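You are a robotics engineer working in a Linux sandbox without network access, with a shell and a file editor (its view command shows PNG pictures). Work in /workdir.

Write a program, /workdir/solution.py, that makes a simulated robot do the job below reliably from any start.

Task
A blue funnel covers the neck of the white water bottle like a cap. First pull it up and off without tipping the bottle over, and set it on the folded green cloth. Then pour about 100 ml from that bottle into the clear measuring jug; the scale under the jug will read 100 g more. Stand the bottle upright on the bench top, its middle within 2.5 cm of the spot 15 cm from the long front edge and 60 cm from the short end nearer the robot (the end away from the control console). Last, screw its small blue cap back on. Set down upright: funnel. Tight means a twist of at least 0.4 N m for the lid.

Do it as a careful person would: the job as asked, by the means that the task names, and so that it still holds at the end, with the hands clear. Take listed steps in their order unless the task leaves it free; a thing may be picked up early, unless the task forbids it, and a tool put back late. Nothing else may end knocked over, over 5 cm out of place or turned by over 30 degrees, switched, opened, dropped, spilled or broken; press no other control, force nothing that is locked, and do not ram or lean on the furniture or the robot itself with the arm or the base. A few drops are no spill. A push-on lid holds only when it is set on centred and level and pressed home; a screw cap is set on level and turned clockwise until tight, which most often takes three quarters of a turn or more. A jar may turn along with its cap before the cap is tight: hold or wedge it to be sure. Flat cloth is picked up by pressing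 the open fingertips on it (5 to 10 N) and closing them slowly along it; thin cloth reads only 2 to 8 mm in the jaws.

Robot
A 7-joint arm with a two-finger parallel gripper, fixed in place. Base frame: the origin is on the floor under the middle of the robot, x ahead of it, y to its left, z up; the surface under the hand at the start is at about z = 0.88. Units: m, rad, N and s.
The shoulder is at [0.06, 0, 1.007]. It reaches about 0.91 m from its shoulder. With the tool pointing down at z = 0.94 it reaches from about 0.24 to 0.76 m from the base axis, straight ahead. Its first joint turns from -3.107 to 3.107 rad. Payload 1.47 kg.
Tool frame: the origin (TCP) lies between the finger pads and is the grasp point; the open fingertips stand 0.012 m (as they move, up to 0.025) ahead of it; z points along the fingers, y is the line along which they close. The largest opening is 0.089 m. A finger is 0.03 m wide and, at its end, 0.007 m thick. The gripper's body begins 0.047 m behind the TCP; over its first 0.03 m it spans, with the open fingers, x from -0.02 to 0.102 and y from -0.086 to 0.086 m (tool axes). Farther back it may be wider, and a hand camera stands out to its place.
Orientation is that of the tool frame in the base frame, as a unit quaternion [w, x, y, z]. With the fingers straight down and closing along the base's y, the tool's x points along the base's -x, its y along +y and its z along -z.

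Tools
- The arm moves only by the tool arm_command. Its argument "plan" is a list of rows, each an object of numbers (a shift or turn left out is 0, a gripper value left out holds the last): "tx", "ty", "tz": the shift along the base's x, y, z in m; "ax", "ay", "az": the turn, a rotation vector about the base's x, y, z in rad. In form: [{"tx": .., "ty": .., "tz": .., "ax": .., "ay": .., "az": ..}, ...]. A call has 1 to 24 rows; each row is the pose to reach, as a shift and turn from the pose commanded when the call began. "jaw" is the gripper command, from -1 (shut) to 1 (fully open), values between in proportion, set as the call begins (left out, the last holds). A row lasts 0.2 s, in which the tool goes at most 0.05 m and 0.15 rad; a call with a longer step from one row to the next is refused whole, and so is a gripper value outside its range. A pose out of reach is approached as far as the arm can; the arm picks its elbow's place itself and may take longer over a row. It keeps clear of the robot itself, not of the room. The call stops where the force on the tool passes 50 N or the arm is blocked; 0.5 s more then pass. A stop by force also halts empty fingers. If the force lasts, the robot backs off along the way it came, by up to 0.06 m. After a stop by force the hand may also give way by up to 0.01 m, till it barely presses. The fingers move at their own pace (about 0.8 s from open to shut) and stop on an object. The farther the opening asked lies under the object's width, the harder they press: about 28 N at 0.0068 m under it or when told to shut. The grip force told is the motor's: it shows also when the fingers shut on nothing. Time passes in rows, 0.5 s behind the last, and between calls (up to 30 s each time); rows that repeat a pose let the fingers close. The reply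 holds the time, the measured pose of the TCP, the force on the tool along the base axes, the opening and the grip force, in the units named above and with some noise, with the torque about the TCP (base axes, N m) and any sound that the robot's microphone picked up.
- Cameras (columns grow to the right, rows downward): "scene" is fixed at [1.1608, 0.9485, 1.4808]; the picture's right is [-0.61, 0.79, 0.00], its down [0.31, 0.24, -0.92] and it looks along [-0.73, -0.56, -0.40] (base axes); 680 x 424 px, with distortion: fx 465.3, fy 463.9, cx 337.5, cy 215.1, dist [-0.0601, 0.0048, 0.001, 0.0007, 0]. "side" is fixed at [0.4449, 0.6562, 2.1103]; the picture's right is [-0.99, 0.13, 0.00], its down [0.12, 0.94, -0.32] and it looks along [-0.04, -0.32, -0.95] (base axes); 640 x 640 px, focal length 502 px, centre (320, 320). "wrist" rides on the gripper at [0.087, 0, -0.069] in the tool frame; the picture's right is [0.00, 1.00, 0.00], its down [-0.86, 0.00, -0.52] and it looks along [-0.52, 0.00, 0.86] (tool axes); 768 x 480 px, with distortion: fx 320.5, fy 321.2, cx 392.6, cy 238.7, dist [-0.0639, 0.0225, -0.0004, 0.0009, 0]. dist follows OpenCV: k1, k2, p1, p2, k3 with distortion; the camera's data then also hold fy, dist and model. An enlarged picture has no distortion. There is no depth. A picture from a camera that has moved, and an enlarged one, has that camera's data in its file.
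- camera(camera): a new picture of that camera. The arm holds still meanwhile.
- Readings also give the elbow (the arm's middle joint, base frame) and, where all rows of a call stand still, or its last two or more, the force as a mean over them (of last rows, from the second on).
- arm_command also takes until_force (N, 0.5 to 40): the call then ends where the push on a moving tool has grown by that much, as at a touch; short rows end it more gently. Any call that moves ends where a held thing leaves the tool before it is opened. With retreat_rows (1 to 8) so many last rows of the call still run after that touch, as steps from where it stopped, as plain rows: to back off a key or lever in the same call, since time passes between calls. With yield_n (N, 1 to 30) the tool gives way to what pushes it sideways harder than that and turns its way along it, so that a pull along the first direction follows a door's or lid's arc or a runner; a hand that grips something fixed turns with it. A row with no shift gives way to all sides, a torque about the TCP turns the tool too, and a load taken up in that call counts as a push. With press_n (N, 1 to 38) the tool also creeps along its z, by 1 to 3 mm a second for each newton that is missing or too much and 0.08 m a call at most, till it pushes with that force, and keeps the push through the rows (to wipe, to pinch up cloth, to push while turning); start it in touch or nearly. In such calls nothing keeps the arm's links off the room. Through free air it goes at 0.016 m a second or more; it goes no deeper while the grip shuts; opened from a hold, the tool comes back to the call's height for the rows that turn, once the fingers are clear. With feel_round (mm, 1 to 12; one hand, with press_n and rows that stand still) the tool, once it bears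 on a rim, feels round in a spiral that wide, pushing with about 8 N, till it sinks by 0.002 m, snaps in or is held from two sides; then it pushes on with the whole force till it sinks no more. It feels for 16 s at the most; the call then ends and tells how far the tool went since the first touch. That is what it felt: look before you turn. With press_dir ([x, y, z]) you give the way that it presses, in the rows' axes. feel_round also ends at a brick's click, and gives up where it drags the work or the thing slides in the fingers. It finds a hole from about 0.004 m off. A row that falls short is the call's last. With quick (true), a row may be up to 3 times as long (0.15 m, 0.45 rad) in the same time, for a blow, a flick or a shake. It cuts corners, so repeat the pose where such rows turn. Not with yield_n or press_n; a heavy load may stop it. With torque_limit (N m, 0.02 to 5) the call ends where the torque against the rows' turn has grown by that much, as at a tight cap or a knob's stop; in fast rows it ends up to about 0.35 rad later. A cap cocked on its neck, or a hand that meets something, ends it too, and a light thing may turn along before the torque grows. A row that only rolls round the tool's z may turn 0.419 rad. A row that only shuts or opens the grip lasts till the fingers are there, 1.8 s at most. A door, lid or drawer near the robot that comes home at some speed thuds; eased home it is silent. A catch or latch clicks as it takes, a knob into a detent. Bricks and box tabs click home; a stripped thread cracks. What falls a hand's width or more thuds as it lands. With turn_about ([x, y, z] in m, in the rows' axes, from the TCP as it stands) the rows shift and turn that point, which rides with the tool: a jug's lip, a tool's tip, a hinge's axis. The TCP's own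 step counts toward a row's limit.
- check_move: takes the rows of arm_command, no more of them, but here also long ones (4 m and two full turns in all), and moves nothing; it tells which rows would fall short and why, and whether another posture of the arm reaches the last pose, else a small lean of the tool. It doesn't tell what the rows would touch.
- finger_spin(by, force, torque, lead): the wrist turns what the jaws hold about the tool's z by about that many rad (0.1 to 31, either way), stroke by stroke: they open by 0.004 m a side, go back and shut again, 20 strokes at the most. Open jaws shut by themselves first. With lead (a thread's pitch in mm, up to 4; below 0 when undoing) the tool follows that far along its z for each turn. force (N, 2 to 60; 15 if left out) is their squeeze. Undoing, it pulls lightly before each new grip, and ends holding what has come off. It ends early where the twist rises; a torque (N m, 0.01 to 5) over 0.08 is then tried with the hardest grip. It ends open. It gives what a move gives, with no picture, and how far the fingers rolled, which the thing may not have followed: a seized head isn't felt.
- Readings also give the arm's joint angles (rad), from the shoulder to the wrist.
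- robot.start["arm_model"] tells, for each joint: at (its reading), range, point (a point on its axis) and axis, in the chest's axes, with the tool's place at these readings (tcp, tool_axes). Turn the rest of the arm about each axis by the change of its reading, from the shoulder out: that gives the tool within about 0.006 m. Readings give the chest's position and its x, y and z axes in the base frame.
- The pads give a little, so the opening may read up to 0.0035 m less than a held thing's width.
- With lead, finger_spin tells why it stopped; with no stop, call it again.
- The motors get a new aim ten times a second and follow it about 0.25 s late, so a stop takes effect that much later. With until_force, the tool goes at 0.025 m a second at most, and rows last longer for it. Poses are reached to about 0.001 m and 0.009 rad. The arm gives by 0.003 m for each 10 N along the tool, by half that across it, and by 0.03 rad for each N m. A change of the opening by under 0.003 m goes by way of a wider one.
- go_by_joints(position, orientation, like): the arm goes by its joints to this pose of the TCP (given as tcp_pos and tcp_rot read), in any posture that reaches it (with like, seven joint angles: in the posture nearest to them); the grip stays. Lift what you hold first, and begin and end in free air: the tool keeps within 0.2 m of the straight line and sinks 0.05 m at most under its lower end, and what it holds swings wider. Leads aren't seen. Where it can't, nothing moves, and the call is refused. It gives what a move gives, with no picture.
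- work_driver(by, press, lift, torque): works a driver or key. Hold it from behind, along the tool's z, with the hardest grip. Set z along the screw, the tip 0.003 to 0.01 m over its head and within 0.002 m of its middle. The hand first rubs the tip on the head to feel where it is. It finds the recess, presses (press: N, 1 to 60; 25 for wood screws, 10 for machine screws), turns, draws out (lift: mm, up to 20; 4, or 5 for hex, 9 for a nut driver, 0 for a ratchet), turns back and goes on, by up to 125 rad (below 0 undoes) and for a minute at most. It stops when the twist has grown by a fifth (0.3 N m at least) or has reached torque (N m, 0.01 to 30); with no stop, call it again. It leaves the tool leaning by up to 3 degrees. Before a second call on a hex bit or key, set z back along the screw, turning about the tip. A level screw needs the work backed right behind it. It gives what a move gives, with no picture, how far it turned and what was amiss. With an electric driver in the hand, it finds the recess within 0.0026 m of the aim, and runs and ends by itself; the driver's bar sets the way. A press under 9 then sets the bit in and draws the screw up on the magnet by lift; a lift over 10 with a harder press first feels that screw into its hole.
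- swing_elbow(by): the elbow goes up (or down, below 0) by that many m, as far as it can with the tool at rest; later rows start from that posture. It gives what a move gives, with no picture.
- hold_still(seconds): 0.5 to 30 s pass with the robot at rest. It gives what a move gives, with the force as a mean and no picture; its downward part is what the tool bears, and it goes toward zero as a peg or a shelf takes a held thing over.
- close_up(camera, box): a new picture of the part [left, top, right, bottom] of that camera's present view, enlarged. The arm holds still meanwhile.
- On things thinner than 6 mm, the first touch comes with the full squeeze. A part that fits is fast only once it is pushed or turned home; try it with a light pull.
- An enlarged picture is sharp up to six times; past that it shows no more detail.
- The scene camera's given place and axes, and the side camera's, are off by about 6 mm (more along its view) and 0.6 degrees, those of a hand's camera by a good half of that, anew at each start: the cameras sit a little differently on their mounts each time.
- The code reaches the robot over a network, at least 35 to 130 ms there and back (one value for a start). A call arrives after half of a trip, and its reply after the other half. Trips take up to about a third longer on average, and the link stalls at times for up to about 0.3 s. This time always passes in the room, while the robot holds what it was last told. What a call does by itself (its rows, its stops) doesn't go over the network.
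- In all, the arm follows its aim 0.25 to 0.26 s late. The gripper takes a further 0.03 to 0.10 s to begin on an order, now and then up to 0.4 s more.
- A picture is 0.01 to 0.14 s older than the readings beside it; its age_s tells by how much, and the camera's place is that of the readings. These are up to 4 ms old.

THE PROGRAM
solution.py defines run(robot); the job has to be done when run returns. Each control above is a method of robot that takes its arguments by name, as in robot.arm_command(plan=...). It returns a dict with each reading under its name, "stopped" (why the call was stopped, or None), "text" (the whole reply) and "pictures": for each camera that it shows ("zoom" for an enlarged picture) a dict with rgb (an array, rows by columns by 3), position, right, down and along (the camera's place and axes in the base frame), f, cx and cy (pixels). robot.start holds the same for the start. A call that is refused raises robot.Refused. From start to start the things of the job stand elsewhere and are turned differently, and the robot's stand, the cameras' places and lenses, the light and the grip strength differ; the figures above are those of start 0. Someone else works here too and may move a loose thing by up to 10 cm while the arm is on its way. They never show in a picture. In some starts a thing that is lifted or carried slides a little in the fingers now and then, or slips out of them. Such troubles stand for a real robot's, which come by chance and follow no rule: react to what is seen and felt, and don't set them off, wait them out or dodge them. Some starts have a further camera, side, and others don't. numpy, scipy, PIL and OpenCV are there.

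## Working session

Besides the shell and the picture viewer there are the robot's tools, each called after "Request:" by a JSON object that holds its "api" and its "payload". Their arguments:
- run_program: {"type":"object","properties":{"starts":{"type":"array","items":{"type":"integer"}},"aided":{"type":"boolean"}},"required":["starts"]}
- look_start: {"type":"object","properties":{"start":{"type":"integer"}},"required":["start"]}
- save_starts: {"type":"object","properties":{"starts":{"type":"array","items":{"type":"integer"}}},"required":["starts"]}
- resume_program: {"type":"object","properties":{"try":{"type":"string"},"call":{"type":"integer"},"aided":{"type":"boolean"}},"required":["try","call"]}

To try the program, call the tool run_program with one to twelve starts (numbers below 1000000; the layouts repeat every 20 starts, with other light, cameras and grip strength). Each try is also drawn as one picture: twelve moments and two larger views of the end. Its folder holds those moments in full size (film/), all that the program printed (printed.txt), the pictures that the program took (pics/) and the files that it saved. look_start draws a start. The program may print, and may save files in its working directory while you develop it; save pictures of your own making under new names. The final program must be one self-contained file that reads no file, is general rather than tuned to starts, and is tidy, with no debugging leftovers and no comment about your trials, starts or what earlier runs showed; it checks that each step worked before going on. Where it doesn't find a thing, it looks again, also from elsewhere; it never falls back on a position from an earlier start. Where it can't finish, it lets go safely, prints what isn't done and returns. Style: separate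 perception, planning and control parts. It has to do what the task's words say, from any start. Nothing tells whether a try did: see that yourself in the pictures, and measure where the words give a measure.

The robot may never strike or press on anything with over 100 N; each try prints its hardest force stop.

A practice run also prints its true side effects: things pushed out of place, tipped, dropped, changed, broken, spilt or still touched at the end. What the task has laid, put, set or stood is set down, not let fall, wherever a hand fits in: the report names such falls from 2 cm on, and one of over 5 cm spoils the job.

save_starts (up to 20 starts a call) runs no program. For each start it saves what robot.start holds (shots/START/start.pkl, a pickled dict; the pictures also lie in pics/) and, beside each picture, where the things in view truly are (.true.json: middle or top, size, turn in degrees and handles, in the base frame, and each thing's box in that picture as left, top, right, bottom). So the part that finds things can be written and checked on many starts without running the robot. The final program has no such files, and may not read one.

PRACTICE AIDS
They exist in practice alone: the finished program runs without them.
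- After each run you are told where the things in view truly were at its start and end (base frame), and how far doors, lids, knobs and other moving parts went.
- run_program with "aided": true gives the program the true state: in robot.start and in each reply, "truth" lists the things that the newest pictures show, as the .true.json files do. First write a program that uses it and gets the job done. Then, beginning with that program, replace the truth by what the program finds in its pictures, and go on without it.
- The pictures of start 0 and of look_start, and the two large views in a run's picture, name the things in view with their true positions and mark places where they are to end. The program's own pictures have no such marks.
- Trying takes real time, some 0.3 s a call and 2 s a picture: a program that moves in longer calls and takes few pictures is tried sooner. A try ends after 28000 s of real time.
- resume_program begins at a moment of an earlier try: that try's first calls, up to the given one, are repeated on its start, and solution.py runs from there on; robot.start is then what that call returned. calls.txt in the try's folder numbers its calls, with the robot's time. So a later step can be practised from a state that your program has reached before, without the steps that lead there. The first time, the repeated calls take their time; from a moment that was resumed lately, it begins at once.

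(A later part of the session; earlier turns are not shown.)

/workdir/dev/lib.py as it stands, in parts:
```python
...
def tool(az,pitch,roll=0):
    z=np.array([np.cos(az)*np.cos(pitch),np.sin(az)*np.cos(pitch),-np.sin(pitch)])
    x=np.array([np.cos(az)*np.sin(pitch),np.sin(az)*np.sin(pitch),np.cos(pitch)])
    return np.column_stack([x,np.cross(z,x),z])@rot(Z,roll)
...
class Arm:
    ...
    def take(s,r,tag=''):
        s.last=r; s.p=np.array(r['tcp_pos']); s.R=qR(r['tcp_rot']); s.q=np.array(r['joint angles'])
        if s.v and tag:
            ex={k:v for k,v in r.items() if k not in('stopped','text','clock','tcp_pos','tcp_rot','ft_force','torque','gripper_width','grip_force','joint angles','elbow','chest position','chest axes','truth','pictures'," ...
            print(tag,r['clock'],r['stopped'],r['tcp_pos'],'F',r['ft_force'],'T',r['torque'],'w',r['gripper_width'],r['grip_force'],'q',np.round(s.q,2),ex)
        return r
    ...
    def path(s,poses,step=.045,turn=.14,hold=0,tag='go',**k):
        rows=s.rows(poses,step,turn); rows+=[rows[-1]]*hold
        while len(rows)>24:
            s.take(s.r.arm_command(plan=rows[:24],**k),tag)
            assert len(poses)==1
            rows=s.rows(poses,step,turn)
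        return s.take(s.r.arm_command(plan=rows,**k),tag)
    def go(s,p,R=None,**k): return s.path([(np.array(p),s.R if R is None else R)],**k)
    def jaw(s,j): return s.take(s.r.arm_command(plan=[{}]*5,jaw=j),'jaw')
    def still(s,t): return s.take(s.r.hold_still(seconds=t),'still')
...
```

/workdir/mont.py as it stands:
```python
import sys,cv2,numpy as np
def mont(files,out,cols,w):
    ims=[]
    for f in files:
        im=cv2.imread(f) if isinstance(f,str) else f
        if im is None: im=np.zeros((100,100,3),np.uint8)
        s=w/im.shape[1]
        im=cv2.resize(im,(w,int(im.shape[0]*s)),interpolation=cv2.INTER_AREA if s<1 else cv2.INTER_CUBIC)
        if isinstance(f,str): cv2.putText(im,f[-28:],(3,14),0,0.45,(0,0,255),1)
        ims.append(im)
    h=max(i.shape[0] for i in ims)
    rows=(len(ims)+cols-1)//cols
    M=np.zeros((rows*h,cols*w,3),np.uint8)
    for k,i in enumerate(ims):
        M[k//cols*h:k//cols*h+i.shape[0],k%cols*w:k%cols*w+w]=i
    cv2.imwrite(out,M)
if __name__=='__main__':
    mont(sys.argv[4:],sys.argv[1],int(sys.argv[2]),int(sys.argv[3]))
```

Request:
{"api": "resume_program", "payload": {"try": "007_start0", "call": 197, "aided": true}}

```text
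start 0: the program ran to its end; ended at 440 s after 19 calls; force stops 0; side effects: rinse bottle/cap is still touched; picture: runs/008_start0/film.png
truly, at the start (base frame, m): funnel middle [0.509, 0.173, 1.069], turned 104.0 degrees; folded cleaning cloth middle [0.484, 0.742, 0.89], turned 101.0 degrees; rinse water bottle middle [0.511, 0.163, 0.974], turned 104.0 degrees; measuring jug middle [0.538, -0.115, 0.97], turned -90.0 degrees; bench top top [0.6, 0.6, 0.88], turned -90.0 degrees; kitchen scale tare button middle [0.434, -0.155, 0.899], slid to -0.0 (shut 0.0, open 0.002); kitchen scale middle [0.52, -0.1, 0.889], turned -90.0 degrees
truly, at the end (base frame, m): funnel middle [0.478, 0.747, 0.963], turned 145.0 degrees; folded cleaning cloth middle [0.484, 0.742, 0.89], turned 101.0 degrees; rinse water bottle middle [0.534, 0.24, 0.974], turned 108.0 degrees; measuring jug middle [0.538, -0.115, 0.97], turned -90.0 degrees; bench top top [0.6, 0.6, 0.88], turned -90.0 degrees; lid middle [0.534, 0.24, 1.064], turned 132.0 degrees; valve body middle [0.755, 0.24, 0.895], turned -73.0 degrees; valve body middle [0.755, 0.3, 0.894], turned -90.0 degrees; sample tray middle [0.8, 0.27, 0.902], turned -90.0 degrees; scrap tray middle [0.77, 0.11, 0.902], turned -90.0 degrees; connector housing middle [0.748, 0.402, 0.891], turned -87.0 degrees; valve body middle [0.84, 0.24, 0.895], turned -39.0 degrees; connector housing middle [0.748, 0.46, 0.891], turned -99.0 degrees; valve body middle [0.84, 0.3, 0.895], turned -56.0 degrees; connector housing middle [0.798, 0.402, 0.891], turned -105.0 degrees; sponge middle [0.72, -0.03, 0.896]
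truly, parts that move: kitchen scale tare button slides from 0 (shut) to 2 (open) mm: -0 at the start, -0 to -0 on the way, -0 at the end
opped in row 5': "the force on the tool changed by as much as was asked; the commanded pose now lies on the row's line, as far along as the tool got"}
    [('rinse water bottle', [0.532, 0.239, 0.974], 103.0, 0), ('lid', [0.531, 0.24, 1.076], -90.0, 1)]
press 415.9 None [0.5315, 0.2401, 1.0943] F [-1.5, -0.7, 6.8] T [-0.1, -0.03, 0.01] w 0.0332 27.3 q [ 0.46  0.19  0.01  1.44 -0.    1.51 -0.19] {'mean force': [-0.81, 0.1, 6.9]}
    [('rinse water bottle', [0.532, 0.239, 0.974], 103.0, 0), ('lid', [0.531, 0.24, 1.076], -90.0, 1)]
back 418.3 None [0.5311, 0.2391, 1.085] F [-1.7, -0.4, 3.6] T [-0.23, 0.25, -0.05] w 0.0332 27.8 q [ 0.29  0.18  0.21  1.48 -0.04  1.48 -2.56] {}
    [('rinse water bottle', [0.531, 0.239, 0.974], 134.0, 0), ('lid', [0.531, 0.239, 1.067], 48.0, 0)]
turn 422.1 None [0.5321, 0.2406, 1.0841] F [-1.1, 0.5, 16.4] T [-0.2, 0.06, 0.03] w 0.0332 27.9 q [ 0.36  0.18  0.13  1.49 -0.03  1.47 -1.37] {}
    [('rinse water bottle', [0.532, 0.24, 0.974], 130.0, 0), ('lid', [0.532, 0.24, 1.066], -21.0, 0)]
still 423.9 None [0.532, 0.2405, 1.0841] F [-0.5, 0.0, 14.1] T [-0.17, 0.08, 0.01] w 0.0332 27.6 q [ 0.36  0.18  0.13  1.49 -0.03  1.47 -1.38] {'mean force': [-0.97, -0.16, 14.34]}
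turn 427.6 None [0.532, 0.2405, 1.0833] F [0.0, -0.1, 14.6] T [-0.3, 0.07, 0.05] w 0.0332 28.0 q [ 0.42  0.18  0.06  1.49 -0.01  1.46 -0.19] {}
    [('rinse water bottle', [0.532, 0.24, 0.974], 130.0, 0), ('lid', [0.532, 0.24, 1.065], -90.0, 0)]
still 429.4 None [0.532, 0.2405, 1.0833] F [0.5, -0.8, 14.5] T [-0.14, 0.07, 0.05] w 0.0332 27.9 q [ 0.42  0.18  0.06  1.5  -0.01  1.46 -0.19] {'mean force': [-0.48, -0.29, 14.08]}
turn 433.1 None [0.5325, 0.2401, 1.0826] F [-0.1, 0.0, 15.1] T [-0.27, 0.07, 0.02] w 0.0332 28.0 q [ 0.48  0.18 -0.01  1.5   0.    1.46  1.01] {}
    [('rinse water bottle', [0.532, 0.24, 0.974], 130.0, 0), ('lid', [0.532, 0.24, 1.064], -159.0, 0)]
still 434.9 None [0.5326, 0.2401, 1.0826] F [0.3, -0.3, 15.1] T [-0.22, 0.02, 0.04] w 0.0332 27.3 q [ 0.48  0.18 -0.01  1.5   0.    1.46  1.01] {'mean force': [-0.38, 0.25, 14.51]}
turn 438.6 None [0.5334, 0.2398, 1.0818] F [-0.8, -1.5, 14.9] T [-0.23, 0.05, 0.19] w 0.0332 28.1 q [ 0.55  0.18 -0.08  1.5   0.01  1.45  2.19] {}
    [('rinse water bottle', [0.534, 0.24, 0.974], 108.0, 0), ('lid', [0.534, 0.24, 1.064], 132.0, 0)]
still 440.4 None [0.5334, 0.2399, 1.0818] F [-0.5, -1.7, 14.7] T [-0.15, 0.04, 0.14] w 0.0332 27.8 q [ 0.55  0.17 -0.09  1.5   0.01  1.45  2.19] {'mean force': [0.07, -0.93, 14.05]}
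```

```bash
cd /workdir; d=$(ls -d runs/* | tail -1); cut -c1-330 $d/printed.txt; python3 mont.py v/a.png 5 320 $(ls $d/pics/*.png | tail -n +2 | head -9) v/b.png
```

```text
    [('rinse water bottle', [0.532, 0.239, 0.974], 103.0, 0), ('lid', [0.53, 0.24, 1.08], -90.0, 1)]
go 414.1 stopped in row 5: the force on the tool changed by as much as was asked; the commanded pose now lies on the row's line, as far along as the tool got [0.5314, 0.2401, 1.0944] F [0.3, -0.2, 0.6] T [0.02, 0.03, 0.0] w 0.0332 27.9 q [ 0.46  0.18  0.01  1.45 -0.    1.5  -0.18] {'stopped in row 5': "the force on the tool chan
    [('rinse water bottle', [0.532, 0.239, 0.974], 103.0, 0), ('lid', [0.531, 0.24, 1.076], -90.0, 1)]
press 415.9 None [0.5315, 0.2401, 1.0943] F [-1.5, -0.7, 6.8] T [-0.1, -0.03, 0.01] w 0.0332 27.3 q [ 0.46  0.19  0.01  1.44 -0.    1.51 -0.19] {'mean force': [-0.81, 0.1, 6.9]}
    [('rinse water bottle', [0.532, 0.239, 0.974], 103.0, 0), ('lid', [0.531, 0.24, 1.076], -90.0, 1)]
back 418.3 None [0.5311, 0.2391, 1.085] F [-1.7, -0.4, 3.6] T [-0.23, 0.25, -0.05] w 0.0332 27.8 q [ 0.29  0.18  0.21  1.48 -0.04  1.48 -2.56] {}
    [('rinse water bottle', [0.531, 0.239, 0.974], 134.0, 0), ('lid', [0.531, 0.239, 1.067], 48.0, 0)]
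turn 422.1 None [0.5321, 0.2406, 1.0841] F [-1.1, 0.5, 16.4] T [-0.2, 0.06, 0.03] w 0.0332 27.9 q [ 0.36  0.18  0.13  1.49 -0.03  1.47 -1.37] {}
    [('rinse water bottle', [0.532, 0.24, 0.974], 130.0, 0), ('lid', [0.532, 0.24, 1.066], -21.0, 0)]
still 423.9 None [0.532, 0.2405, 1.0841] F [-0.5, 0.0, 14.1] T [-0.17, 0.08, 0.01] w 0.0332 27.6 q [ 0.36  0.18  0.13  1.49 -0.03  1.47 -1.38] {'mean force': [-0.97, -0.16, 14.34]}
turn 427.6 None [0.532, 0.2405, 1.0833] F [0.0, -0.1, 14.6] T [-0.3, 0.07, 0.05] w 0.0332 28.0 q [ 0.42  0.18  0.06  1.49 -0.01  1.46 -0.19] {}
    [('rinse water bottle', [0.532, 0.24, 0.974], 130.0, 0), ('lid', [0.532, 0.24, 1.065], -90.0, 0)]
still 429.4 None [0.532, 0.2405, 1.0833] F [0.5, -0.8, 14.5] T [-0.14, 0.07, 0.05] w 0.0332 27.9 q [ 0.42  0.18  0.06  1.5  -0.01  1.46 -0.19] {'mean force': [-0.48, -0.29, 14.08]}
turn 433.1 None [0.5325, 0.2401, 1.0826] F [-0.1, 0.0, 15.1] T [-0.27, 0.07, 0.02] w 0.0332 28.0 q [ 0.48  0.18 -0.01  1.5   0.    1.46  1.01] {}
    [('rinse water bottle', [0.532, 0.24, 0.974], 130.0, 0), ('lid', [0.532, 0.24, 1.064], -159.0, 0)]
still 434.9 None [0.5326, 0.2401, 1.0826] F [0.3, -0.3, 15.1] T [-0.22, 0.02, 0.04] w 0.0332 27.3 q [ 0.48  0.18 -0.01  1.5   0.    1.46  1.01] {'mean force': [-0.38, 0.25, 14.51]}
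turn 438.6 None [0.5334, 0.2398, 1.0818] F [-0.8, -1.5, 14.9] T [-0.23, 0.05, 0.19] w 0.0332 28.1 q [ 0.55  0.18 -0.08  1.5   0.01  1.45  2.19] {}
    [('rinse water bottle', [0.534, 0.24, 0.974], 108.0, 0), ('lid', [0.534, 0.24, 1.064], 132.0, 0)]
still 440.4 None [0.5334, 0.2399, 1.0818] F [-0.5, -1.7, 14.7] T [-0.15, 0.04, 0.14] w 0.0332 27.8 q [ 0.55  0.17 -0.09  1.5   0.01  1.45  2.19] {'mean force': [0.07, -0.93, 14.05]}
```

View /workdir/v/a.png

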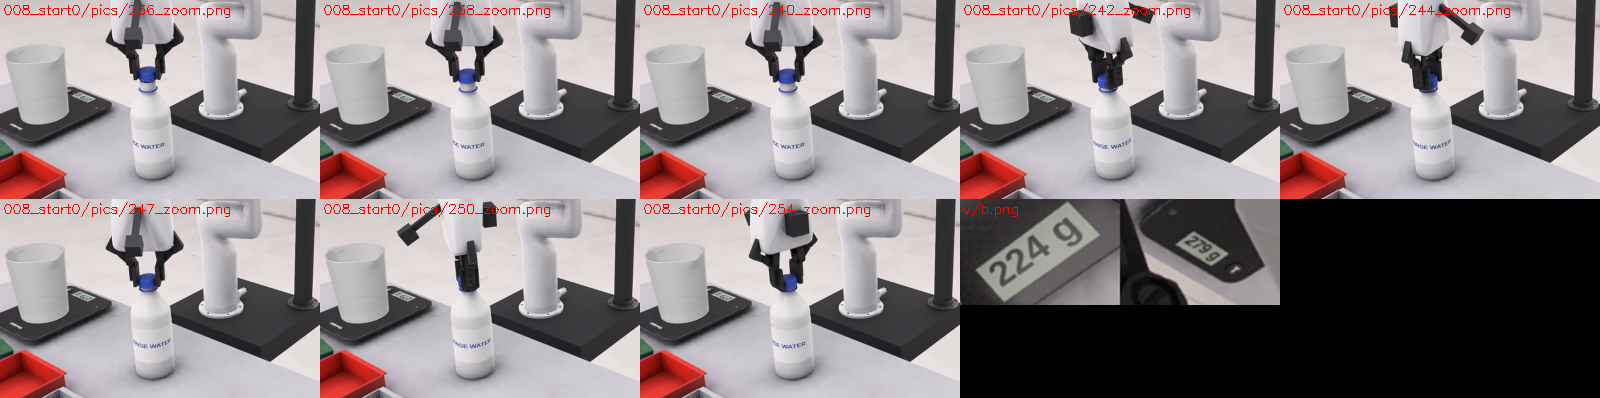

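```bash
cd /workdir; tail -1 runs/008_start0/calls.txt; cat > solution.py <<'E'
import sys; sys.path.insert(0,'/workdir/dev')
from lib import *
def run(robot):
    a=Arm(robot,False)
    def T(tag=''):
        t={t['name']:t for t in robot.close_up(camera='scene',box=[220,170,300,240])['truth']}
        r=a.last
        print(tag,r['stopped'],r['tcp_pos'],r['ft_force'],r['torque'],r['gripper_width'],r['grip_force'],[(v.get('centre'),v.get('yaw'),v.get('tilt')) for k,v in t.items() if k in('lid','rinse water bottle')])
    a.go(a.p+Z*.004); a.jaw(0.2); a.take(robot.arm_command(plan=[dict(az=.3*i) for i in range(1,13)]))
    a.go([.534,.240,1.081],tool(np.arctan2(a.R[1,0],a.R[0,0]),np.pi/2),hold=2); a.jaw(-1); T('regrip')
    for f in (25,32,38,38):
        a.take(robot.arm_command(plan=[{}]*8,press_n=f)); T('press%d'%f)
        for k in range(3):
            a.take(robot.arm_command(plan=[dict(az=-.02*i) for i in range(1,11)],press_n=f)); T(' turn')
E
```

```text
216 440.4 s hold_still
```

Request:
{"api": "resume_program", "payload": {"try": "008_start0", "call": 216, "aided": true}}

```text
start 0: the program ran to its end; ended at 494 s after 38 calls; force stops 0; side effects: rinse bottle/cap is still touched; picture: runs/009_start0/film.png
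truly, at the start (base frame, m): funnel middle [0.509, 0.173, 1.069], turned 104.0 degrees; folded cleaning cloth middle [0.484, 0.742, 0.89], turned 101.0 degrees; rinse water bottle middle [0.511, 0.163, 0.974], turned 104.0 degrees; measuring jug middle [0.538, -0.115, 0.97], turned -90.0 degrees; bench top top [0.6, 0.6, 0.88], turned -90.0 degrees; kitchen scale tare button middle [0.434, -0.155, 0.899], slid to -0.0 (shut 0.0, open 0.002); kitchen scale middle [0.52, -0.1, 0.889], turned -90.0 degrees
truly, at the end (base frame, m): funnel middle [0.478, 0.747, 0.963], turned 145.0 degrees; folded cleaning cloth middle [0.484, 0.742, 0.89], turned 101.0 degrees; rinse water bottle middle [0.537, 0.242, 0.974], turned -7.0 degrees; measuring jug middle [0.538, -0.115, 0.97], turned -90.0 degrees; bench top top [0.6, 0.6, 0.88], turned -90.0 degrees; lid middle [0.538, 0.242, 1.064], turned 11.0 degrees; valve body middle [0.755, 0.24, 0.895], turned -73.0 degrees; valve body middle [0.755, 0.3, 0.894], turned -90.0 degrees; sample tray middle [0.8, 0.27, 0.902], turned -90.0 degrees; connector housing middle [0.748, 0.402, 0.891], turned -87.0 degrees; scrap tray middle [0.77, 0.11, 0.902], turned -90.0 degrees; valve body middle [0.84, 0.24, 0.895], turned -39.0 degrees; connector housing middle [0.748, 0.46, 0.891], turned -99.0 degrees; valve body middle [0.84, 0.3, 0.895], turned -56.0 degrees; connector housing middle [0.798, 0.402, 0.891], turned -105.0 degrees; housing tray middle [0.8, 0.43, 0.902], turned -90.0 degrees
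truly, parts that move: kitchen scale tare button slides from 0 (shut) to 2 (open) mm: -0 at the start, -0 to -0 on the way, -0 at the end
, 132.0, 0)]
press25 None [0.5333, 0.2403, 1.0817] [-4.2, -2.6, 25.4] [-0.28, 0.41, 0.04] 0.0329 28.3 [([0.533, 0.24, 0.974], 108.0, 0), ([0.534, 0.24, 1.064], 132.0, 0)]
 turn None [0.5339, 0.2419, 1.0813] [-1.9, 1.0, 24.9] [-0.2, 0.2, 0.26] 0.0329 28.1 [([0.534, 0.241, 0.974], 99.0, 0), ([0.534, 0.241, 1.064], 121.0, 0)]
 turn None [0.5347, 0.2402, 1.0816] [0.5, -1.3, 25.3] [-0.21, 0.25, 0.29] 0.0331 28.1 [([0.535, 0.24, 0.974], 87.0, 0), ([0.535, 0.24, 1.064], 109.0, 0)]
 turn None [0.5346, 0.241, 1.0814] [-1.7, -0.7, 24.9] [-0.1, 0.15, 0.27] 0.0331 27.4 [([0.535, 0.241, 0.974], 76.0, 0), ([0.535, 0.241, 1.064], 98.0, 0)]
press32 None [0.5348, 0.241, 1.0812] [-2.1, -1.2, 32.8] [-0.1, 0.26, 0.1] 0.0331 28.3 [([0.535, 0.241, 0.974], 76.0, 0), ([0.535, 0.241, 1.064], 97.0, 0)]
 turn None [0.535, 0.2422, 1.0809] [-0.7, -0.2, 31.9] [-0.03, 0.11, 0.27] 0.0329 28.2 [([0.535, 0.242, 0.974], 67.0, 0), ([0.535, 0.242, 1.064], 87.0, 0)]
 turn None [0.5349, 0.2424, 1.0807] [-1.6, -0.6, 31.9] [-0.03, 0.08, 0.29] 0.0329 28.0 [([0.535, 0.242, 0.974], 57.0, 0), ([0.535, 0.242, 1.064], 76.0, 0)]
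 turn None [0.5351, 0.2427, 1.0805] [-0.3, 0.3, 31.1] [-0.06, -0.01, 0.32] 0.0329 27.7 [([0.535, 0.243, 0.974], 46.0, 0), ([0.535, 0.243, 1.064], 65.0, 0)]
press38 None [0.5352, 0.2425, 1.0803] [-2.1, -0.1, 37.2] [-0.06, 0.12, 0.11] 0.0329 28.0 [([0.535, 0.243, 0.974], 45.0, 0), ([0.536, 0.243, 1.064], 65.0, 0)]
 turn None [0.536, 0.2436, 1.0795] [-1.2, 0.2, 36.9] [0.03, 0.01, 0.36] 0.0329 28.3 [([0.536, 0.244, 0.974], 37.0, 0), ([0.536, 0.244, 1.064], 55.0, 0)]
 turn None [0.5364, 0.2427, 1.0792] [-0.5, -0.5, 38.0] [-0.1, -0.03, 0.33] 0.0331 27.7 [([0.537, 0.243, 0.974], 27.0, 0), ([0.537, 0.243, 1.064], 44.0, 0)]
 turn None [0.5365, 0.2424, 1.0788] [1.8, 1.2, 38.1] [-0.13, -0.12, 0.31] 0.0331 27.8 [([0.537, 0.243, 0.974], 16.0, 0), ([0.537, 0.243, 1.064], 34.0, 0)]
press38 None [0.5366, 0.2425, 1.0788] [-0.4, -0.2, 36.9] [-0.09, -0.12, 0.16] 0.0331 28.7 [([0.537, 0.243, 0.974], 16.0, 0), ([0.537, 0.243, 1.064], 34.0, 0)]
 turn None [0.5367, 0.2426, 1.0782] [0.6, -1.3, 37.4] [-0.09, -0.03, 0.26] 0.0331 27.7 [([0.537, 0.243, 0.974], 5.0, 0), ([0.537, 0.243, 1.064], 23.0, 0)]
 turn None [0.5368, 0.2424, 1.0759] [0.4, -0.5, 36.5] [-0.13, -0.07, 0.3] 0.0337 28.5 [([0.537, 0.242, 0.974], -3.0, 0), ([0.537, 0.242, 1.064], 14.0, 0)]
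 turn None [0.5368, 0.2424, 1.0682] [-0.2, 1.0, 33.7] [-0.12, 0.0, 0.09] 0.0331 27.6 [([0.537, 0.242, 0.974], -7.0, 0), ([0.538, 0.242, 1.064], 11.0, 0)]
```

```bash
cd /workdir; d=$(ls -d runs/* | tail -1); head -5 $d/printed.txt
```

```text
regrip None [0.5331, 0.2402, 1.0818] [-0.2, -0.3, 0.3] [0.01, -0.01, -0.01] 0.0329 27.8 [([0.533, 0.24, 0.974], 108.0, 0), ([0.533, 0.24, 1.064], 132.0, 0)]
press25 None [0.5333, 0.2403, 1.0817] [-4.2, -2.6, 25.4] [-0.28, 0.41, 0.04] 0.0329 28.3 [([0.533, 0.24, 0.974], 108.0, 0), ([0.534, 0.24, 1.064], 132.0, 0)]
 turn None [0.5339, 0.2419, 1.0813] [-1.9, 1.0, 24.9] [-0.2, 0.2, 0.26] 0.0329 28.1 [([0.534, 0.241, 0.974], 99.0, 0), ([0.534, 0.241, 1.064], 121.0, 0)]
 turn None [0.5347, 0.2402, 1.0816] [0.5, -1.3, 25.3] [-0.21, 0.25, 0.29] 0.0331 28.1 [([0.535, 0.24, 0.974], 87.0, 0), ([0.535, 0.24, 1.064], 109.0, 0)]
 turn None [0.5346, 0.241, 1.0814] [-1.7, -0.7, 24.9] [-0.1, 0.15, 0.27] 0.0331 27.4 [([0.535, 0.241, 0.974], 76.0, 0), ([0.535, 0.241, 1.064], 98.0, 0)]
```

```bash
cd /workdir; cat > solution.py <<'E'
import sys; sys.path.insert(0,'/workdir/dev')
from lib import *
def run(robot):
    a=Arm(robot,False)
    def T(tag=''):
        t={t['name']:t for t in robot.close_up(camera='scene',box=[220,170,300,240])['truth']}
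        r=a.last; b=t['rinse water bottle']; l=t['lid']
        print(tag,(r['stopped'] or '')[:45],r['tcp_pos'],r['ft_force'],r['torque'],r['gripper_width'],b['centre'][:2],b['yaw'],b['tilt'],'rel',(l['yaw']-b['yaw']+180)%360-180,'j7',a.q[6])
        return np.array(l['centre'])
    def regrip(z,jaw):
        a.jaw(0.2); a.go(a.p+Z*.03); a.take(robot.arm_command(plan=[dict(az=(a.q[6]+1.5)*i/12) for i in range(1,13)])); L=T('up')
        R=tool(np.arctan2(a.R[1,0],a.R[0,0]),np.pi/2)
        if jaw>-1: a.jaw(jaw)
        a.go([L[0],L[1],z],R,hold=2)
        if jaw==-1: a.jaw(-1)
        T('regrip')
    regrip(1.081,-1)
    for f,lim in ((25,.25),(25,.3),(25,.35),(32,.35),(32,.4)):
        a.take(robot.arm_command(plan=[{}]*12,press_n=f)); T('press%d'%f)
        a.take(robot.arm_command(plan=[dict(az=-.04*i) for i in range(1,11)],press_n=f,torque_limit=lim)); T(' turn %.2f'%lim)
    regrip(1.1,-.55)
    for f,lim in ((38,.35),(38,.4),(38,.45),(38,.5)):
        a.take(robot.arm_command(plan=[{}]*12,press_n=f)); T('press%d'%f)
        a.take(robot.arm_command(plan=[dict(az=-.04*i) for i in range(1,11)],press_n=f,torque_limit=lim)); T(' turn %.2f'%lim)
E
```

```text
(no output)
```

Request:
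{"api": "resume_program", "payload": {"try": "008_start0", "call": 216, "aided": true}}

```text
start 0: the program ran to its end; ended at 522 s after 50 calls; force stops 0; side effects: rinse bottle/cap is still touched; picture: runs/010_start0/film.png
truly, at the start (base frame, m): funnel middle [0.509, 0.173, 1.069], turned 104.0 degrees; folded cleaning cloth middle [0.484, 0.742, 0.89], turned 101.0 degrees; rinse water bottle middle [0.511, 0.163, 0.974], turned 104.0 degrees; measuring jug middle [0.538, -0.115, 0.97], turned -90.0 degrees; bench top top [0.6, 0.6, 0.88], turned -90.0 degrees; kitchen scale tare button middle [0.434, -0.155, 0.899], slid to -0.0 (shut 0.0, open 0.002); kitchen scale middle [0.52, -0.1, 0.889], turned -90.0 degrees
truly, at the end (base frame, m): funnel middle [0.478, 0.747, 0.963], turned 145.0 degrees; folded cleaning cloth middle [0.484, 0.742, 0.89], turned 101.0 degrees; rinse water bottle middle [0.542, 0.246, 0.974], turned -66.0 degrees; measuring jug middle [0.538, -0.115, 0.97], turned -90.0 degrees; bench top top [0.6, 0.6, 0.88], turned -90.0 degrees; lid middle [0.542, 0.246, 1.064], turned -47.0 degrees; valve body middle [0.755, 0.24, 0.895], turned -73.0 degrees; valve body middle [0.755, 0.3, 0.894], turned -90.0 degrees; sample tray middle [0.8, 0.27, 0.902], turned -90.0 degrees; connector housing middle [0.748, 0.402, 0.891], turned -87.0 degrees; scrap tray middle [0.77, 0.11, 0.902], turned -90.0 degrees; valve body middle [0.84, 0.24, 0.895], turned -39.0 degrees; connector housing middle [0.748, 0.46, 0.891], turned -99.0 degrees; valve body middle [0.84, 0.3, 0.895], turned -56.0 degrees; connector housing middle [0.798, 0.402, 0.891], turned -105.0 degrees; housing tray middle [0.8, 0.43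, 0.902], turned -90.0 degrees
truly, parts that move: kitchen scale tare button slides from 0 (shut) to 2 (open) mm: -0 at the start, -0 to -0 on the way, -0 at the end
0.0333 [0.533, 0.24] 108.0 0 rel 24.0 j7 -1.468
press25  [0.5332, 0.2395, 1.0814] [-2.6, -0.8, 23.5] [-0.14, 0.35, -0.05] 0.0333 [0.533, 0.24] 108.0 0 rel 24.0 j7 -1.466
 turn 0.25 stopped in row 3: the torque grew by the amou [0.5337, 0.2409, 1.0814] [-0.8, -0.7, 1.0] [-0.01, 0.02, 0.01] 0.0333 [0.533, 0.241] 105.0 0 rel 22.0 j7 -1.368
press25  [0.5339, 0.241, 1.0812] [-4.8, -2.9, 24.7] [-0.29, 0.5, -0.02] 0.0336 [0.534, 0.241] 105.0 0 rel 22.0 j7 -1.368
 turn 0.30  [0.5358, 0.242, 1.0811] [-1.6, -0.5, 24.1] [-0.18, 0.15, 0.24] 0.0336 [0.536, 0.242] 83.0 0 rel 22.0 j7 -0.977
press25  [0.5358, 0.2419, 1.0811] [-0.7, -0.7, 24.4] [-0.17, 0.18, 0.21] 0.0336 [0.536, 0.242] 82.0 0 rel 22.0 j7 -0.976
 turn 0.35  [0.5359, 0.2416, 1.0809] [-1.1, -1.9, 24.5] [-0.16, 0.12, 0.25] 0.0336 [0.537, 0.242] 60.0 0 rel 21.0 j7 -0.579
press32  [0.536, 0.2417, 1.0808] [-2.1, -1.9, 31.5] [-0.07, 0.23, 0.19] 0.0336 [0.537, 0.242] 59.0 0 rel 22.0 j7 -0.578
 turn 0.35  [0.5362, 0.243, 1.0792] [-1.4, -0.5, 31.4] [0.09, 0.17, 0.28] 0.0333 [0.537, 0.243] 43.0 0 rel 20.0 j7 -0.187
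press32  [0.5362, 0.2428, 1.079] [-1.9, -0.1, 32.0] [0.05, 0.21, 0.09] 0.0333 [0.537, 0.243] 43.0 0 rel 20.0 j7 -0.18
 turn 0.40  [0.5361, 0.243, 1.0787] [0.0, 0.6, 32.6] [-0.03, 0.04, 0.27] 0.0331 [0.537, 0.243] 22.0 0 rel 19.0 j7 0.209
up  [0.5335, 0.2414, 1.0827] [-0.4, -0.2, 0.0] [-0.01, 0.02, 0.02] 0.0531 [0.537, 0.244] 21.0 0 rel 20.0 j7 -1.489
regrip  [0.5384, 0.2438, 1.0998] [-0.2, -0.3, -4.0] [-0.02, 0.0, -0.04] 0.0331 [0.539, 0.244] 21.0 1 rel 20.0 j7 -1.48
press38  [0.5393, 0.2441, 1.0819] [-2.6, -2.5, 35.2] [-0.12, 0.4, 0.07] 0.0337 [0.54, 0.245] 21.0 0 rel 20.0 j7 -1.489
 turn 0.35  [0.54, 0.2451, 1.0814] [-1.4, -1.0, 34.4] [-0.06, 0.23, 0.3] 0.0337 [0.541, 0.246] 1.0 0 rel 19.0 j7 -1.107
press38  [0.5399, 0.2451, 1.0812] [0.6, -0.4, 33.8] [0.04, 0.15, 0.12] 0.0337 [0.541, 0.246] 0.0 0 rel 19.0 j7 -1.1
 turn 0.40  [0.5401, 0.2449, 1.0809] [-0.1, -0.5, 34.2] [-0.05, 0.18, 0.3] 0.0337 [0.541, 0.246] -21.0 0 rel 18.0 j7 -0.71
press38  [0.5402, 0.2452, 1.0808] [-1.2, -0.7, 33.1] [0.06, 0.23, 0.19] 0.0337 [0.541, 0.246] -22.0 0 rel 19.0 j7 -0.705
 turn 0.45  [0.5404, 0.2458, 1.0802] [0.0, -0.5, 34.5] [0.07, 0.02, 0.36] 0.0337 [0.541, 0.246] -44.0 0 rel 18.0 j7 -0.307
press38  [0.5406, 0.246, 1.08] [-1.9, -0.6, 36.3] [0.2, -0.01, 0.01] 0.0337 [0.541, 0.246] -44.0 0 rel 18.0 j7 -0.298
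 turn 0.50  [0.541, 0.2453, 1.08] [1.0, 1.4, 34.4] [-0.01, 0.03, 0.3] 0.0331 [0.542, 0.246] -66.0 0 rel 19.0 j7 0.089
```

```bash
cd /workdir; d=$(ls -d runs/* | tail -1); head -12 $d/printed.txt
```

```text
up  [0.532, 0.2396, 1.1007] [1.3, -0.2, -0.2] [0.03, -0.01, 0.01] 0.0534 [0.533, 0.24] 108.0 0 rel 24.0 j7 -1.468
regrip  [0.5329, 0.2392, 1.0816] [-0.6, 1.0, -0.2] [0.03, -0.01, 0.0] 0.0333 [0.533, 0.24] 108.0 0 rel 24.0 j7 -1.468
press25  [0.5332, 0.2395, 1.0814] [-2.6, -0.8, 23.5] [-0.14, 0.35, -0.05] 0.0333 [0.533, 0.24] 108.0 0 rel 24.0 j7 -1.466
 turn 0.25 stopped in row 3: the torque grew by the amou [0.5337, 0.2409, 1.0814] [-0.8, -0.7, 1.0] [-0.01, 0.02, 0.01] 0.0333 [0.533, 0.241] 105.0 0 rel 22.0 j7 -1.368
press25  [0.5339, 0.241, 1.0812] [-4.8, -2.9, 24.7] [-0.29, 0.5, -0.02] 0.0336 [0.534, 0.241] 105.0 0 rel 22.0 j7 -1.368
 turn 0.30  [0.5358, 0.242, 1.0811] [-1.6, -0.5, 24.1] [-0.18, 0.15, 0.24] 0.0336 [0.536, 0.242] 83.0 0 rel 22.0 j7 -0.977
press25  [0.5358, 0.2419, 1.0811] [-0.7, -0.7, 24.4] [-0.17, 0.18, 0.21] 0.0336 [0.536, 0.242] 82.0 0 rel 22.0 j7 -0.976
 turn 0.35  [0.5359, 0.2416, 1.0809] [-1.1, -1.9, 24.5] [-0.16, 0.12, 0.25] 0.0336 [0.537, 0.242] 60.0 0 rel 21.0 j7 -0.579
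press32  [0.536, 0.2417, 1.0808] [-2.1, -1.9, 31.5] [-0.07, 0.23, 0.19] 0.0336 [0.537, 0.242] 59.0 0 rel 22.0 j7 -0.578
 turn 0.35  [0.5362, 0.243, 1.0792] [-1.4, -0.5, 31.4] [0.09, 0.17, 0.28] 0.0333 [0.537, 0.243] 43.0 0 rel 20.0 j7 -0.187
press32  [0.5362, 0.2428, 1.079] [-1.9, -0.1, 32.0] [0.05, 0.21, 0.09] 0.0333 [0.537, 0.243] 43.0 0 rel 20.0 j7 -0.18
 turn 0.40  [0.5361, 0.243, 1.0787] [0.0, 0.6, 32.6] [-0.03, 0.04, 0.27] 0.0331 [0.537, 0.243] 22.0 0 rel 19.0 j7 0.209
```

```bash
cd /workdir; cat > solution.py <<'E'
import sys; sys.path.insert(0,'/workdir/dev')
from lib import *
def run(robot):
    a=Arm(robot,False)
    def T(tag=''):
        t={t['name']:t for t in robot.close_up(camera='scene',box=[235,175,285,215])['truth']}
        r=a.last; b=t['rinse water bottle']; l=t['lid']
        print(tag,(r['stopped'] or '')[:32],r['tcp_pos'],r.get('mean force',r['ft_force']),r['torque'],r['gripper_width'],b['centre'][:2],b['yaw'],b['tilt'],'rel',(l['yaw']-b['yaw']+180)%360-180,'j7',a.q[6])
        return np.array(l['centre'])
    def cmd(rows,**k): a.take(robot.arm_command(plan=rows,**k))
    cmd([dict(tz=.004)]*2); a.jaw(0.2); a.go(a.p+Z*.03); cmd([dict(az=(a.q[6]+.5)*i/12) for i in range(1,13)]); L=T('up')
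    R=tool(np.arctan2(a.R[1,0],a.R[0,0]),np.pi/2)
    a.jaw(-.6)
    a.go([L[0],L[1],1.102],R,hold=2); T('over')
    cmd([{}]*16,press_n=38); T('press')
    for f in(38,43,47,47):
        for i in range(2):
            a.still(1); cmd([dict(tz=(a.last['mean force'][2]-f)*.0003)]*3)
        T('f%d'%f)
        cmd([dict(az=-.04*i) for i in range(1,11)]); T(' turn')
        cmd([dict(az=-.04*i) for i in range(1,3)]); T(' turn')
E
```

```text
(no output)
```

Request:
{"api": "resume_program", "payload": {"try": "008_start0", "call": 216, "aided": true}}

```text
start 0: the program ran to its end; ended at 496 s after 46 calls; force stops 0; side effects: rinse bottle/cap is still touched; picture: runs/011_start0/film.png
truly, at the start (base frame, m): funnel middle [0.509, 0.173, 1.069], turned 104.0 degrees; folded cleaning cloth middle [0.484, 0.742, 0.89], turned 101.0 degrees; rinse water bottle middle [0.511, 0.163, 0.974], turned 104.0 degrees; measuring jug middle [0.538, -0.115, 0.97], turned -90.0 degrees; bench top top [0.6, 0.6, 0.88], turned -90.0 degrees; kitchen scale tare button middle [0.434, -0.155, 0.899], slid to -0.0 (shut 0.0, open 0.002); kitchen scale middle [0.52, -0.1, 0.889], turned -90.0 degrees
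truly, at the end (base frame, m): funnel middle [0.478, 0.747, 0.963], turned 145.0 degrees; folded cleaning cloth middle [0.484, 0.742, 0.89], turned 101.0 degrees; rinse water bottle middle [0.539, 0.248, 0.974], turned 17.0 degrees; measuring jug middle [0.538, -0.115, 0.97], turned -90.0 degrees; bench top top [0.6, 0.6, 0.88], turned -90.0 degrees; lid middle [0.539, 0.248, 1.064], turned 33.0 degrees; valve body middle [0.755, 0.24, 0.895], turned -73.0 degrees; valve body middle [0.755, 0.3, 0.894], turned -90.0 degrees; sample tray middle [0.8, 0.27, 0.902], turned -90.0 degrees; connector housing middle [0.748, 0.402, 0.891], turned -87.0 degrees; scrap tray middle [0.77, 0.11, 0.902], turned -90.0 degrees; valve body middle [0.84, 0.24, 0.895], turned -39.0 degrees; connector housing middle [0.748, 0.46, 0.891], turned -99.0 degrees; valve body middle [0.84, 0.3, 0.895], turned -56.0 degrees; connector housing middle [0.798, 0.402, 0.891], turned -105.0 degrees; housing tray middle [0.8, 0.43, 0.902], turned -90.0 degrees
truly, parts that move: kitchen scale tare button slides from 0 (shut) to 2 (open) mm: -0 at the start, -0 to -0 on the way, -0 at the end
up  [0.5309, 0.24, 1.1044] [0.2, -0.3, -0.8] [-0.01, -0.01, 0.0] 0.0533 [0.533, 0.24] 108.0 0 rel 24.0 j7 -0.475
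over  [0.5332, 0.2403, 1.1023] [-0.14, 0.18, -0.03] [0.0, 0.01, 0.02] 0.0182 [0.533, 0.24] 108.0 0 rel 24.0 j7 -0.475
press  [0.5331, 0.2408, 1.0963] [-3.87, -1.73, 30.26] [-0.23, 0.33, 0.04] 0.0191 [0.534, 0.24] 108.0 0 rel 24.0 j7 -0.473
f38  [0.5336, 0.2409, 1.0963] [-4.71, -1.78, 38.14] [-0.17, 0.41, 0.05] 0.0191 [0.534, 0.24] 108.0 0 rel 24.0 j7 -0.475
 turn  [0.535, 0.2417, 1.0962] [0.6, -1.0, 36.6] [-0.22, 0.24, 0.28] 0.0191 [0.535, 0.241] 92.0 0 rel 18.0 j7 -0.087
 turn  [0.5352, 0.2417, 1.0962] [-0.8, -2.5, 37.4] [-0.26, 0.26, 0.33] 0.0191 [0.535, 0.241] 88.0 0 rel 18.0 j7 -0.009
f43  [0.5349, 0.2415, 1.0962] [-0.08, -1.31, 40.01] [-0.28, 0.36, 0.0] 0.0191 [0.535, 0.241] 88.0 0 rel 18.0 j7 0.003
 turn  [0.5346, 0.2413, 1.0961] [-3.4, -2.7, 40.8] [-0.09, 0.47, 0.32] 0.0191 [0.534, 0.242] 70.0 0 rel 16.0 j7 0.386
 turn  [0.5346, 0.2416, 1.096] [-3.0, -0.4, 41.9] [-0.05, 0.4, 0.34] 0.0196 [0.534, 0.243] 66.0 0 rel 16.0 j7 0.461
f47  [0.5348, 0.2414, 1.0959] [-3.92, -1.94, 45.34] [-0.04, 0.46, 0.04] 0.0194 [0.534, 0.243] 65.0 0 rel 17.0 j7 0.469
 turn  [0.5351, 0.2438, 1.0958] [-1.5, 1.2, 43.1] [0.15, 0.34, 0.39] 0.0203 [0.535, 0.247] 45.0 0 rel 16.0 j7 0.855
 turn  [0.5352, 0.243, 1.0956] [-0.1, 0.8, 41.7] [0.19, 0.26, 0.38] 0.0203 [0.536, 0.246] 41.0 0 rel 16.0 j7 0.934
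f47  [0.5352, 0.2429, 1.0956] [-0.29, 0.96, 45.39] [0.17, 0.27, 0.02] 0.0202 [0.536, 0.246] 40.0 0 rel 17.0 j7 0.946
 turn  [0.5353, 0.2442, 1.0955] [-1.5, 2.3, 44.9] [0.22, 0.1, 0.39] 0.0203 [0.538, 0.248] 21.0 0 rel 16.0 j7 1.337
 turn  [0.536, 0.2438, 1.0954] [0.2, 1.5, 44.7] [0.15, -0.05, 0.36] 0.0203 [0.539, 0.248] 17.0 0 rel 16.0 j7 1.41
```

```bash
cd /workdir; d=$(ls -d runs/* | tail -1); head -4 $d/printed.txt;  python3 mont.py v/a.png 4 340 $(ls $d/pics/*.png | tail -n +3 | head -2)  $(ls $d/pics/*.png | tail -n 2)
```

```text
up  [0.5309, 0.24, 1.1044] [0.2, -0.3, -0.8] [-0.01, -0.01, 0.0] 0.0533 [0.533, 0.24] 108.0 0 rel 24.0 j7 -0.475
over  [0.5332, 0.2403, 1.1023] [-0.14, 0.18, -0.03] [0.0, 0.01, 0.02] 0.0182 [0.533, 0.24] 108.0 0 rel 24.0 j7 -0.475
press  [0.5331, 0.2408, 1.0963] [-3.87, -1.73, 30.26] [-0.23, 0.33, 0.04] 0.0191 [0.534, 0.24] 108.0 0 rel 24.0 j7 -0.473
f38  [0.5336, 0.2409, 1.0963] [-4.71, -1.78, 38.14] [-0.17, 0.41, 0.05] 0.0191 [0.534, 0.24] 108.0 0 rel 24.0 j7 -0.475
```

View /workdir/v/a.png

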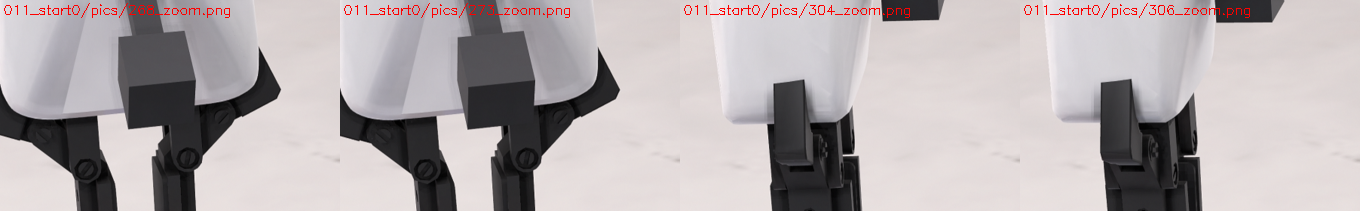

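```bash
cd /workdir; cat > solution.py <<'E'
import sys; sys.path.insert(0,'/workdir/dev')
from lib import *
def run(robot):
    a=Arm(robot,False)
    def T(tag=''):
        t={t['name']:t for t in robot.close_up(camera='scene',box=[225,200,295,290])['truth']}
        r=a.last; b=t['rinse water bottle']; l=t['lid']
        print(tag,(r['stopped'] or '')[:22],r['tcp_pos'],r.get('mean force',r['ft_force']),r['torque'],r['gripper_width'],b['centre'][:2],b['yaw'],'rel',(l['yaw']-b['yaw']+180)%360-180,'j7',a.q[6],r['clock'])
        return l
    def cmd(rows,**k): a.take(robot.arm_command(plan=rows,**k))
    def load(f):
        for i in range(5):
            a.still(1); e=a.last['mean force'][2]-f
            if abs(e)<.7: break
            cmd([dict(tz=e*.00036)]*3)
    cmd([dict(tz=.004)]*2); a.jaw(0.2); a.go(a.p+Z*.03); cmd([dict(az=(a.q[6]+.0)*i/12) for i in range(1,13)]); l=T('up'); print(l); L=l['centre']
    R=tool(np.arctan2(a.R[1,0],a.R[0,0]),np.pi/2)
    a.jaw(-.6)
    a.go([L[0],L[1],1.102],R,hold=2)
    cmd([{}]*20,press_n=38)
    for rows,q in (([.4,.8,1.2,1.4],False),([.7,1.4,1.4],True),([1.2,1.8,1.8],True)):
        load(44)
        cmd([dict(az=.1*i) for i in range(1,11)]); T('back')
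        load(47); T('load')
        cmd([dict(az=-x) for x in rows],quick=q); T(' turn')
        a.still(1); T('rest')
E
```

```text
(no output)
```

Request:
{"api": "resume_program", "payload": {"try": "008_start0", "call": 216, "aided": true}}

```text
start 0: the program crashed; ended at 507 s after 47 calls; force stops 0; side effects: rinse bottle/cap is still touched; picture: runs/012_start0/film.png
truly, at the start (base frame, m): funnel middle [0.509, 0.173, 1.069], turned 104.0 degrees; folded cleaning cloth middle [0.484, 0.742, 0.89], turned 101.0 degrees; rinse water bottle middle [0.511, 0.163, 0.974], turned 104.0 degrees; measuring jug middle [0.538, -0.115, 0.97], turned -90.0 degrees; bench top top [0.6, 0.6, 0.88], turned -90.0 degrees; kitchen scale tare button middle [0.434, -0.155, 0.899], slid to -0.0 (shut 0.0, open 0.002); kitchen scale middle [0.52, -0.1, 0.889], turned -90.0 degrees
truly, at the end (base frame, m): funnel middle [0.478, 0.747, 0.963], turned 145.0 degrees; folded cleaning cloth middle [0.484, 0.742, 0.89], turned 101.0 degrees; rinse water bottle middle [0.539, 0.239, 0.974], turned 117.0 degrees; measuring jug middle [0.538, -0.115, 0.97], turned -90.0 degrees; bench top top [0.6, 0.6, 0.88], turned -90.0 degrees; lid middle [0.539, 0.239, 1.064], turned 133.0 degrees; valve body middle [0.755, 0.24, 0.895], turned -73.0 degrees; valve body middle [0.755, 0.3, 0.894], turned -90.0 degrees; sample tray middle [0.8, 0.27, 0.902], turned -90.0 degrees; connector housing middle [0.748, 0.402, 0.891], turned -87.0 degrees; scrap tray middle [0.77, 0.11, 0.902], turned -90.0 degrees; valve body middle [0.84, 0.24, 0.895], turned -39.0 degrees; connector housing middle [0.748, 0.46, 0.891], turned -99.0 degrees; valve body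 middle [0.84, 0.3, 0.895], turned -56.0 degrees; connector housing middle [0.798, 0.402, 0.891], turned -105.0 degrees; housing tray middle [0.8, 0.43, 0.902], turned -90.0 degrees
truly, parts that move: kitchen scale tare button slides from 0 (shut) to 2 (open) mm: -0 at the start, -0 to -0 on the way, -0 at the end
up  [0.5314, 0.2402, 1.1047] [0.2, -0.3, -0.8] [-0.01, -0.01, 0.0] 0.0533 [0.533, 0.24] 108.0 rel 24.0 j7 0.021 448.1
{'name': 'lid', 'centre': [0.533, 0.24, 1.064], 'size': [0.034, 0.034, 0.016], 'yaw': 132.0, 'tilt': 0, 'foot_top_z': [1.056, 1.072]}
back stopped in row 10: the [0.5329, 0.2414, 1.0977] [0.2, -0.6, 2.6] [-0.03, 0.04, 0.03] 0.0178 [0.534, 0.24] 108.0 rel 73.0 j7 -0.838 469.2
load  [0.5331, 0.2418, 1.0964] [-7.04, -3.18, 44.85] [-0.46, 0.34, -0.03] 0.0203 [0.536, 0.241] 108.0 rel 73.0 j7 -0.829 483.9
 turn  [0.5357, 0.2387, 1.096] [0.5, -6.1, 45.1] [-0.46, 0.48, 0.29] 0.0195 [0.534, 0.241] 104.0 rel 17.0 j7 0.555 485.6
rest  [0.5356, 0.2386, 1.0959] [0.66, -6.43, 44.87] [-0.4, 0.54, 0.12] 0.0195 [0.533, 0.241] 104.0 rel 16.0 j7 0.559 487.4
back  [0.5335, 0.2441, 1.0946] [-5.1, -0.6, 41.8] [-0.46, 0.37, -0.28] 0.021 [0.538, 0.239] 116.0 rel 17.0 j7 -0.417 491.8
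load  [0.5337, 0.2441, 1.0945] [-2.6, -1.01, 46.76] [-0.55, 0.31, 0.01] 0.0211 [0.539, 0.239] 117.0 rel 16.0 j7 -0.426 506.4
Traceback (most recent call last):
  File "solution.py", line 25, in run
    cmd([dict(az=-x) for x in rows],quick=q); T(' turn')
    ~~~^^^^^^^^^^^^^^^^^^^^^^^^^^^^^^^^^^^^^
  File "solution.py", line 10, in cmd
    def cmd(rows,**k): a.take(robot.arm_command(plan=rows,**k))
                              ~~~~~~~~~~~~~~~~~^^^^^^^^^^^^^^^
Refused: row 1 steps farther than a row can; nothing moved
```

```bash
cd /workdir; d=$(ls -d runs/* | tail -1); head -3 $d/printed.txt
```

```text
up  [0.5314, 0.2402, 1.1047] [0.2, -0.3, -0.8] [-0.01, -0.01, 0.0] 0.0533 [0.533, 0.24] 108.0 rel 24.0 j7 0.021 448.1
{'name': 'lid', 'centre': [0.533, 0.24, 1.064], 'size': [0.034, 0.034, 0.016], 'yaw': 132.0, 'tilt': 0, 'foot_top_z': [1.056, 1.072]}
back stopped in row 10: the [0.5329, 0.2414, 1.0977] [0.2, -0.6, 2.6] [-0.03, 0.04, 0.03] 0.0178 [0.534, 0.24] 108.0 rel 73.0 j7 -0.838 469.2
```

```bash
cd /workdir; cat > solution.py <<'E'
import sys; sys.path.insert(0,'/workdir/dev')
from lib import *
def run(robot):
    a=Arm(robot,False)
    def T(tag=''):
        t={t['name']:t for t in robot.close_up(camera='scene',box=[225,200,295,290])['truth']}
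        r=a.last; b=t['rinse water bottle']; l=t['lid']
        print(tag,(r['stopped'] or '')[:26],r['tcp_pos'],r.get('mean force',r['ft_force']),r['torque'],r['gripper_width'],b['centre'][:2],b['yaw'],'rel',(l['yaw']-b['yaw']+180)%360-180,'tool %.0f'%np.degrees(np.arctan2(a.R[1,0],a.R[0,0])))
        return l
    def cmd(rows,**k): a.take(robot.arm_command(plan=rows,**k))
    def load(f):
        for i in range(9):
            F=np.array(a.last.get('mean force',a.last['ft_force'])); M=np.array(a.last['torque']); e=F[2]-f
            if i<7 and i and 0: print('     ',F,M)
            if abs(e)<.7 and np.hypot(*F[:2])<1 and np.hypot(*M[:2])<.12: break
            cmd([dict(tz=max(e*.00033,-.006),tx=F[0]*.0003,ty=F[1]*.0003,ax=M[0]*.03,ay=M[1]*.03)]*4)
        print('  its',i)
    cmd([dict(tz=.004)]*2); a.jaw(0.2); a.go(a.p+Z*.03); cmd([dict(az=(a.q[6]+1.)*i/12) for i in range(1,13)]); l=T('up'); L=l['centre']
    R=tool(np.arctan2(a.R[1,0],a.R[0,0]),np.pi/2)
    a.jaw(-.47)
    a.go([L[0],L[1],1.102],R,hold=2)
    cmd([{}]*10,press_n=15)
    for lim in (.38,.41,.44,.47,.5):
        load(47); T('load')
        cmd([dict(az=-.04*i) for i in range(1,11)],torque_limit=lim); T(' turn %.2f'%lim)
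        a.still(4)
E
```

```text
(no output)
```

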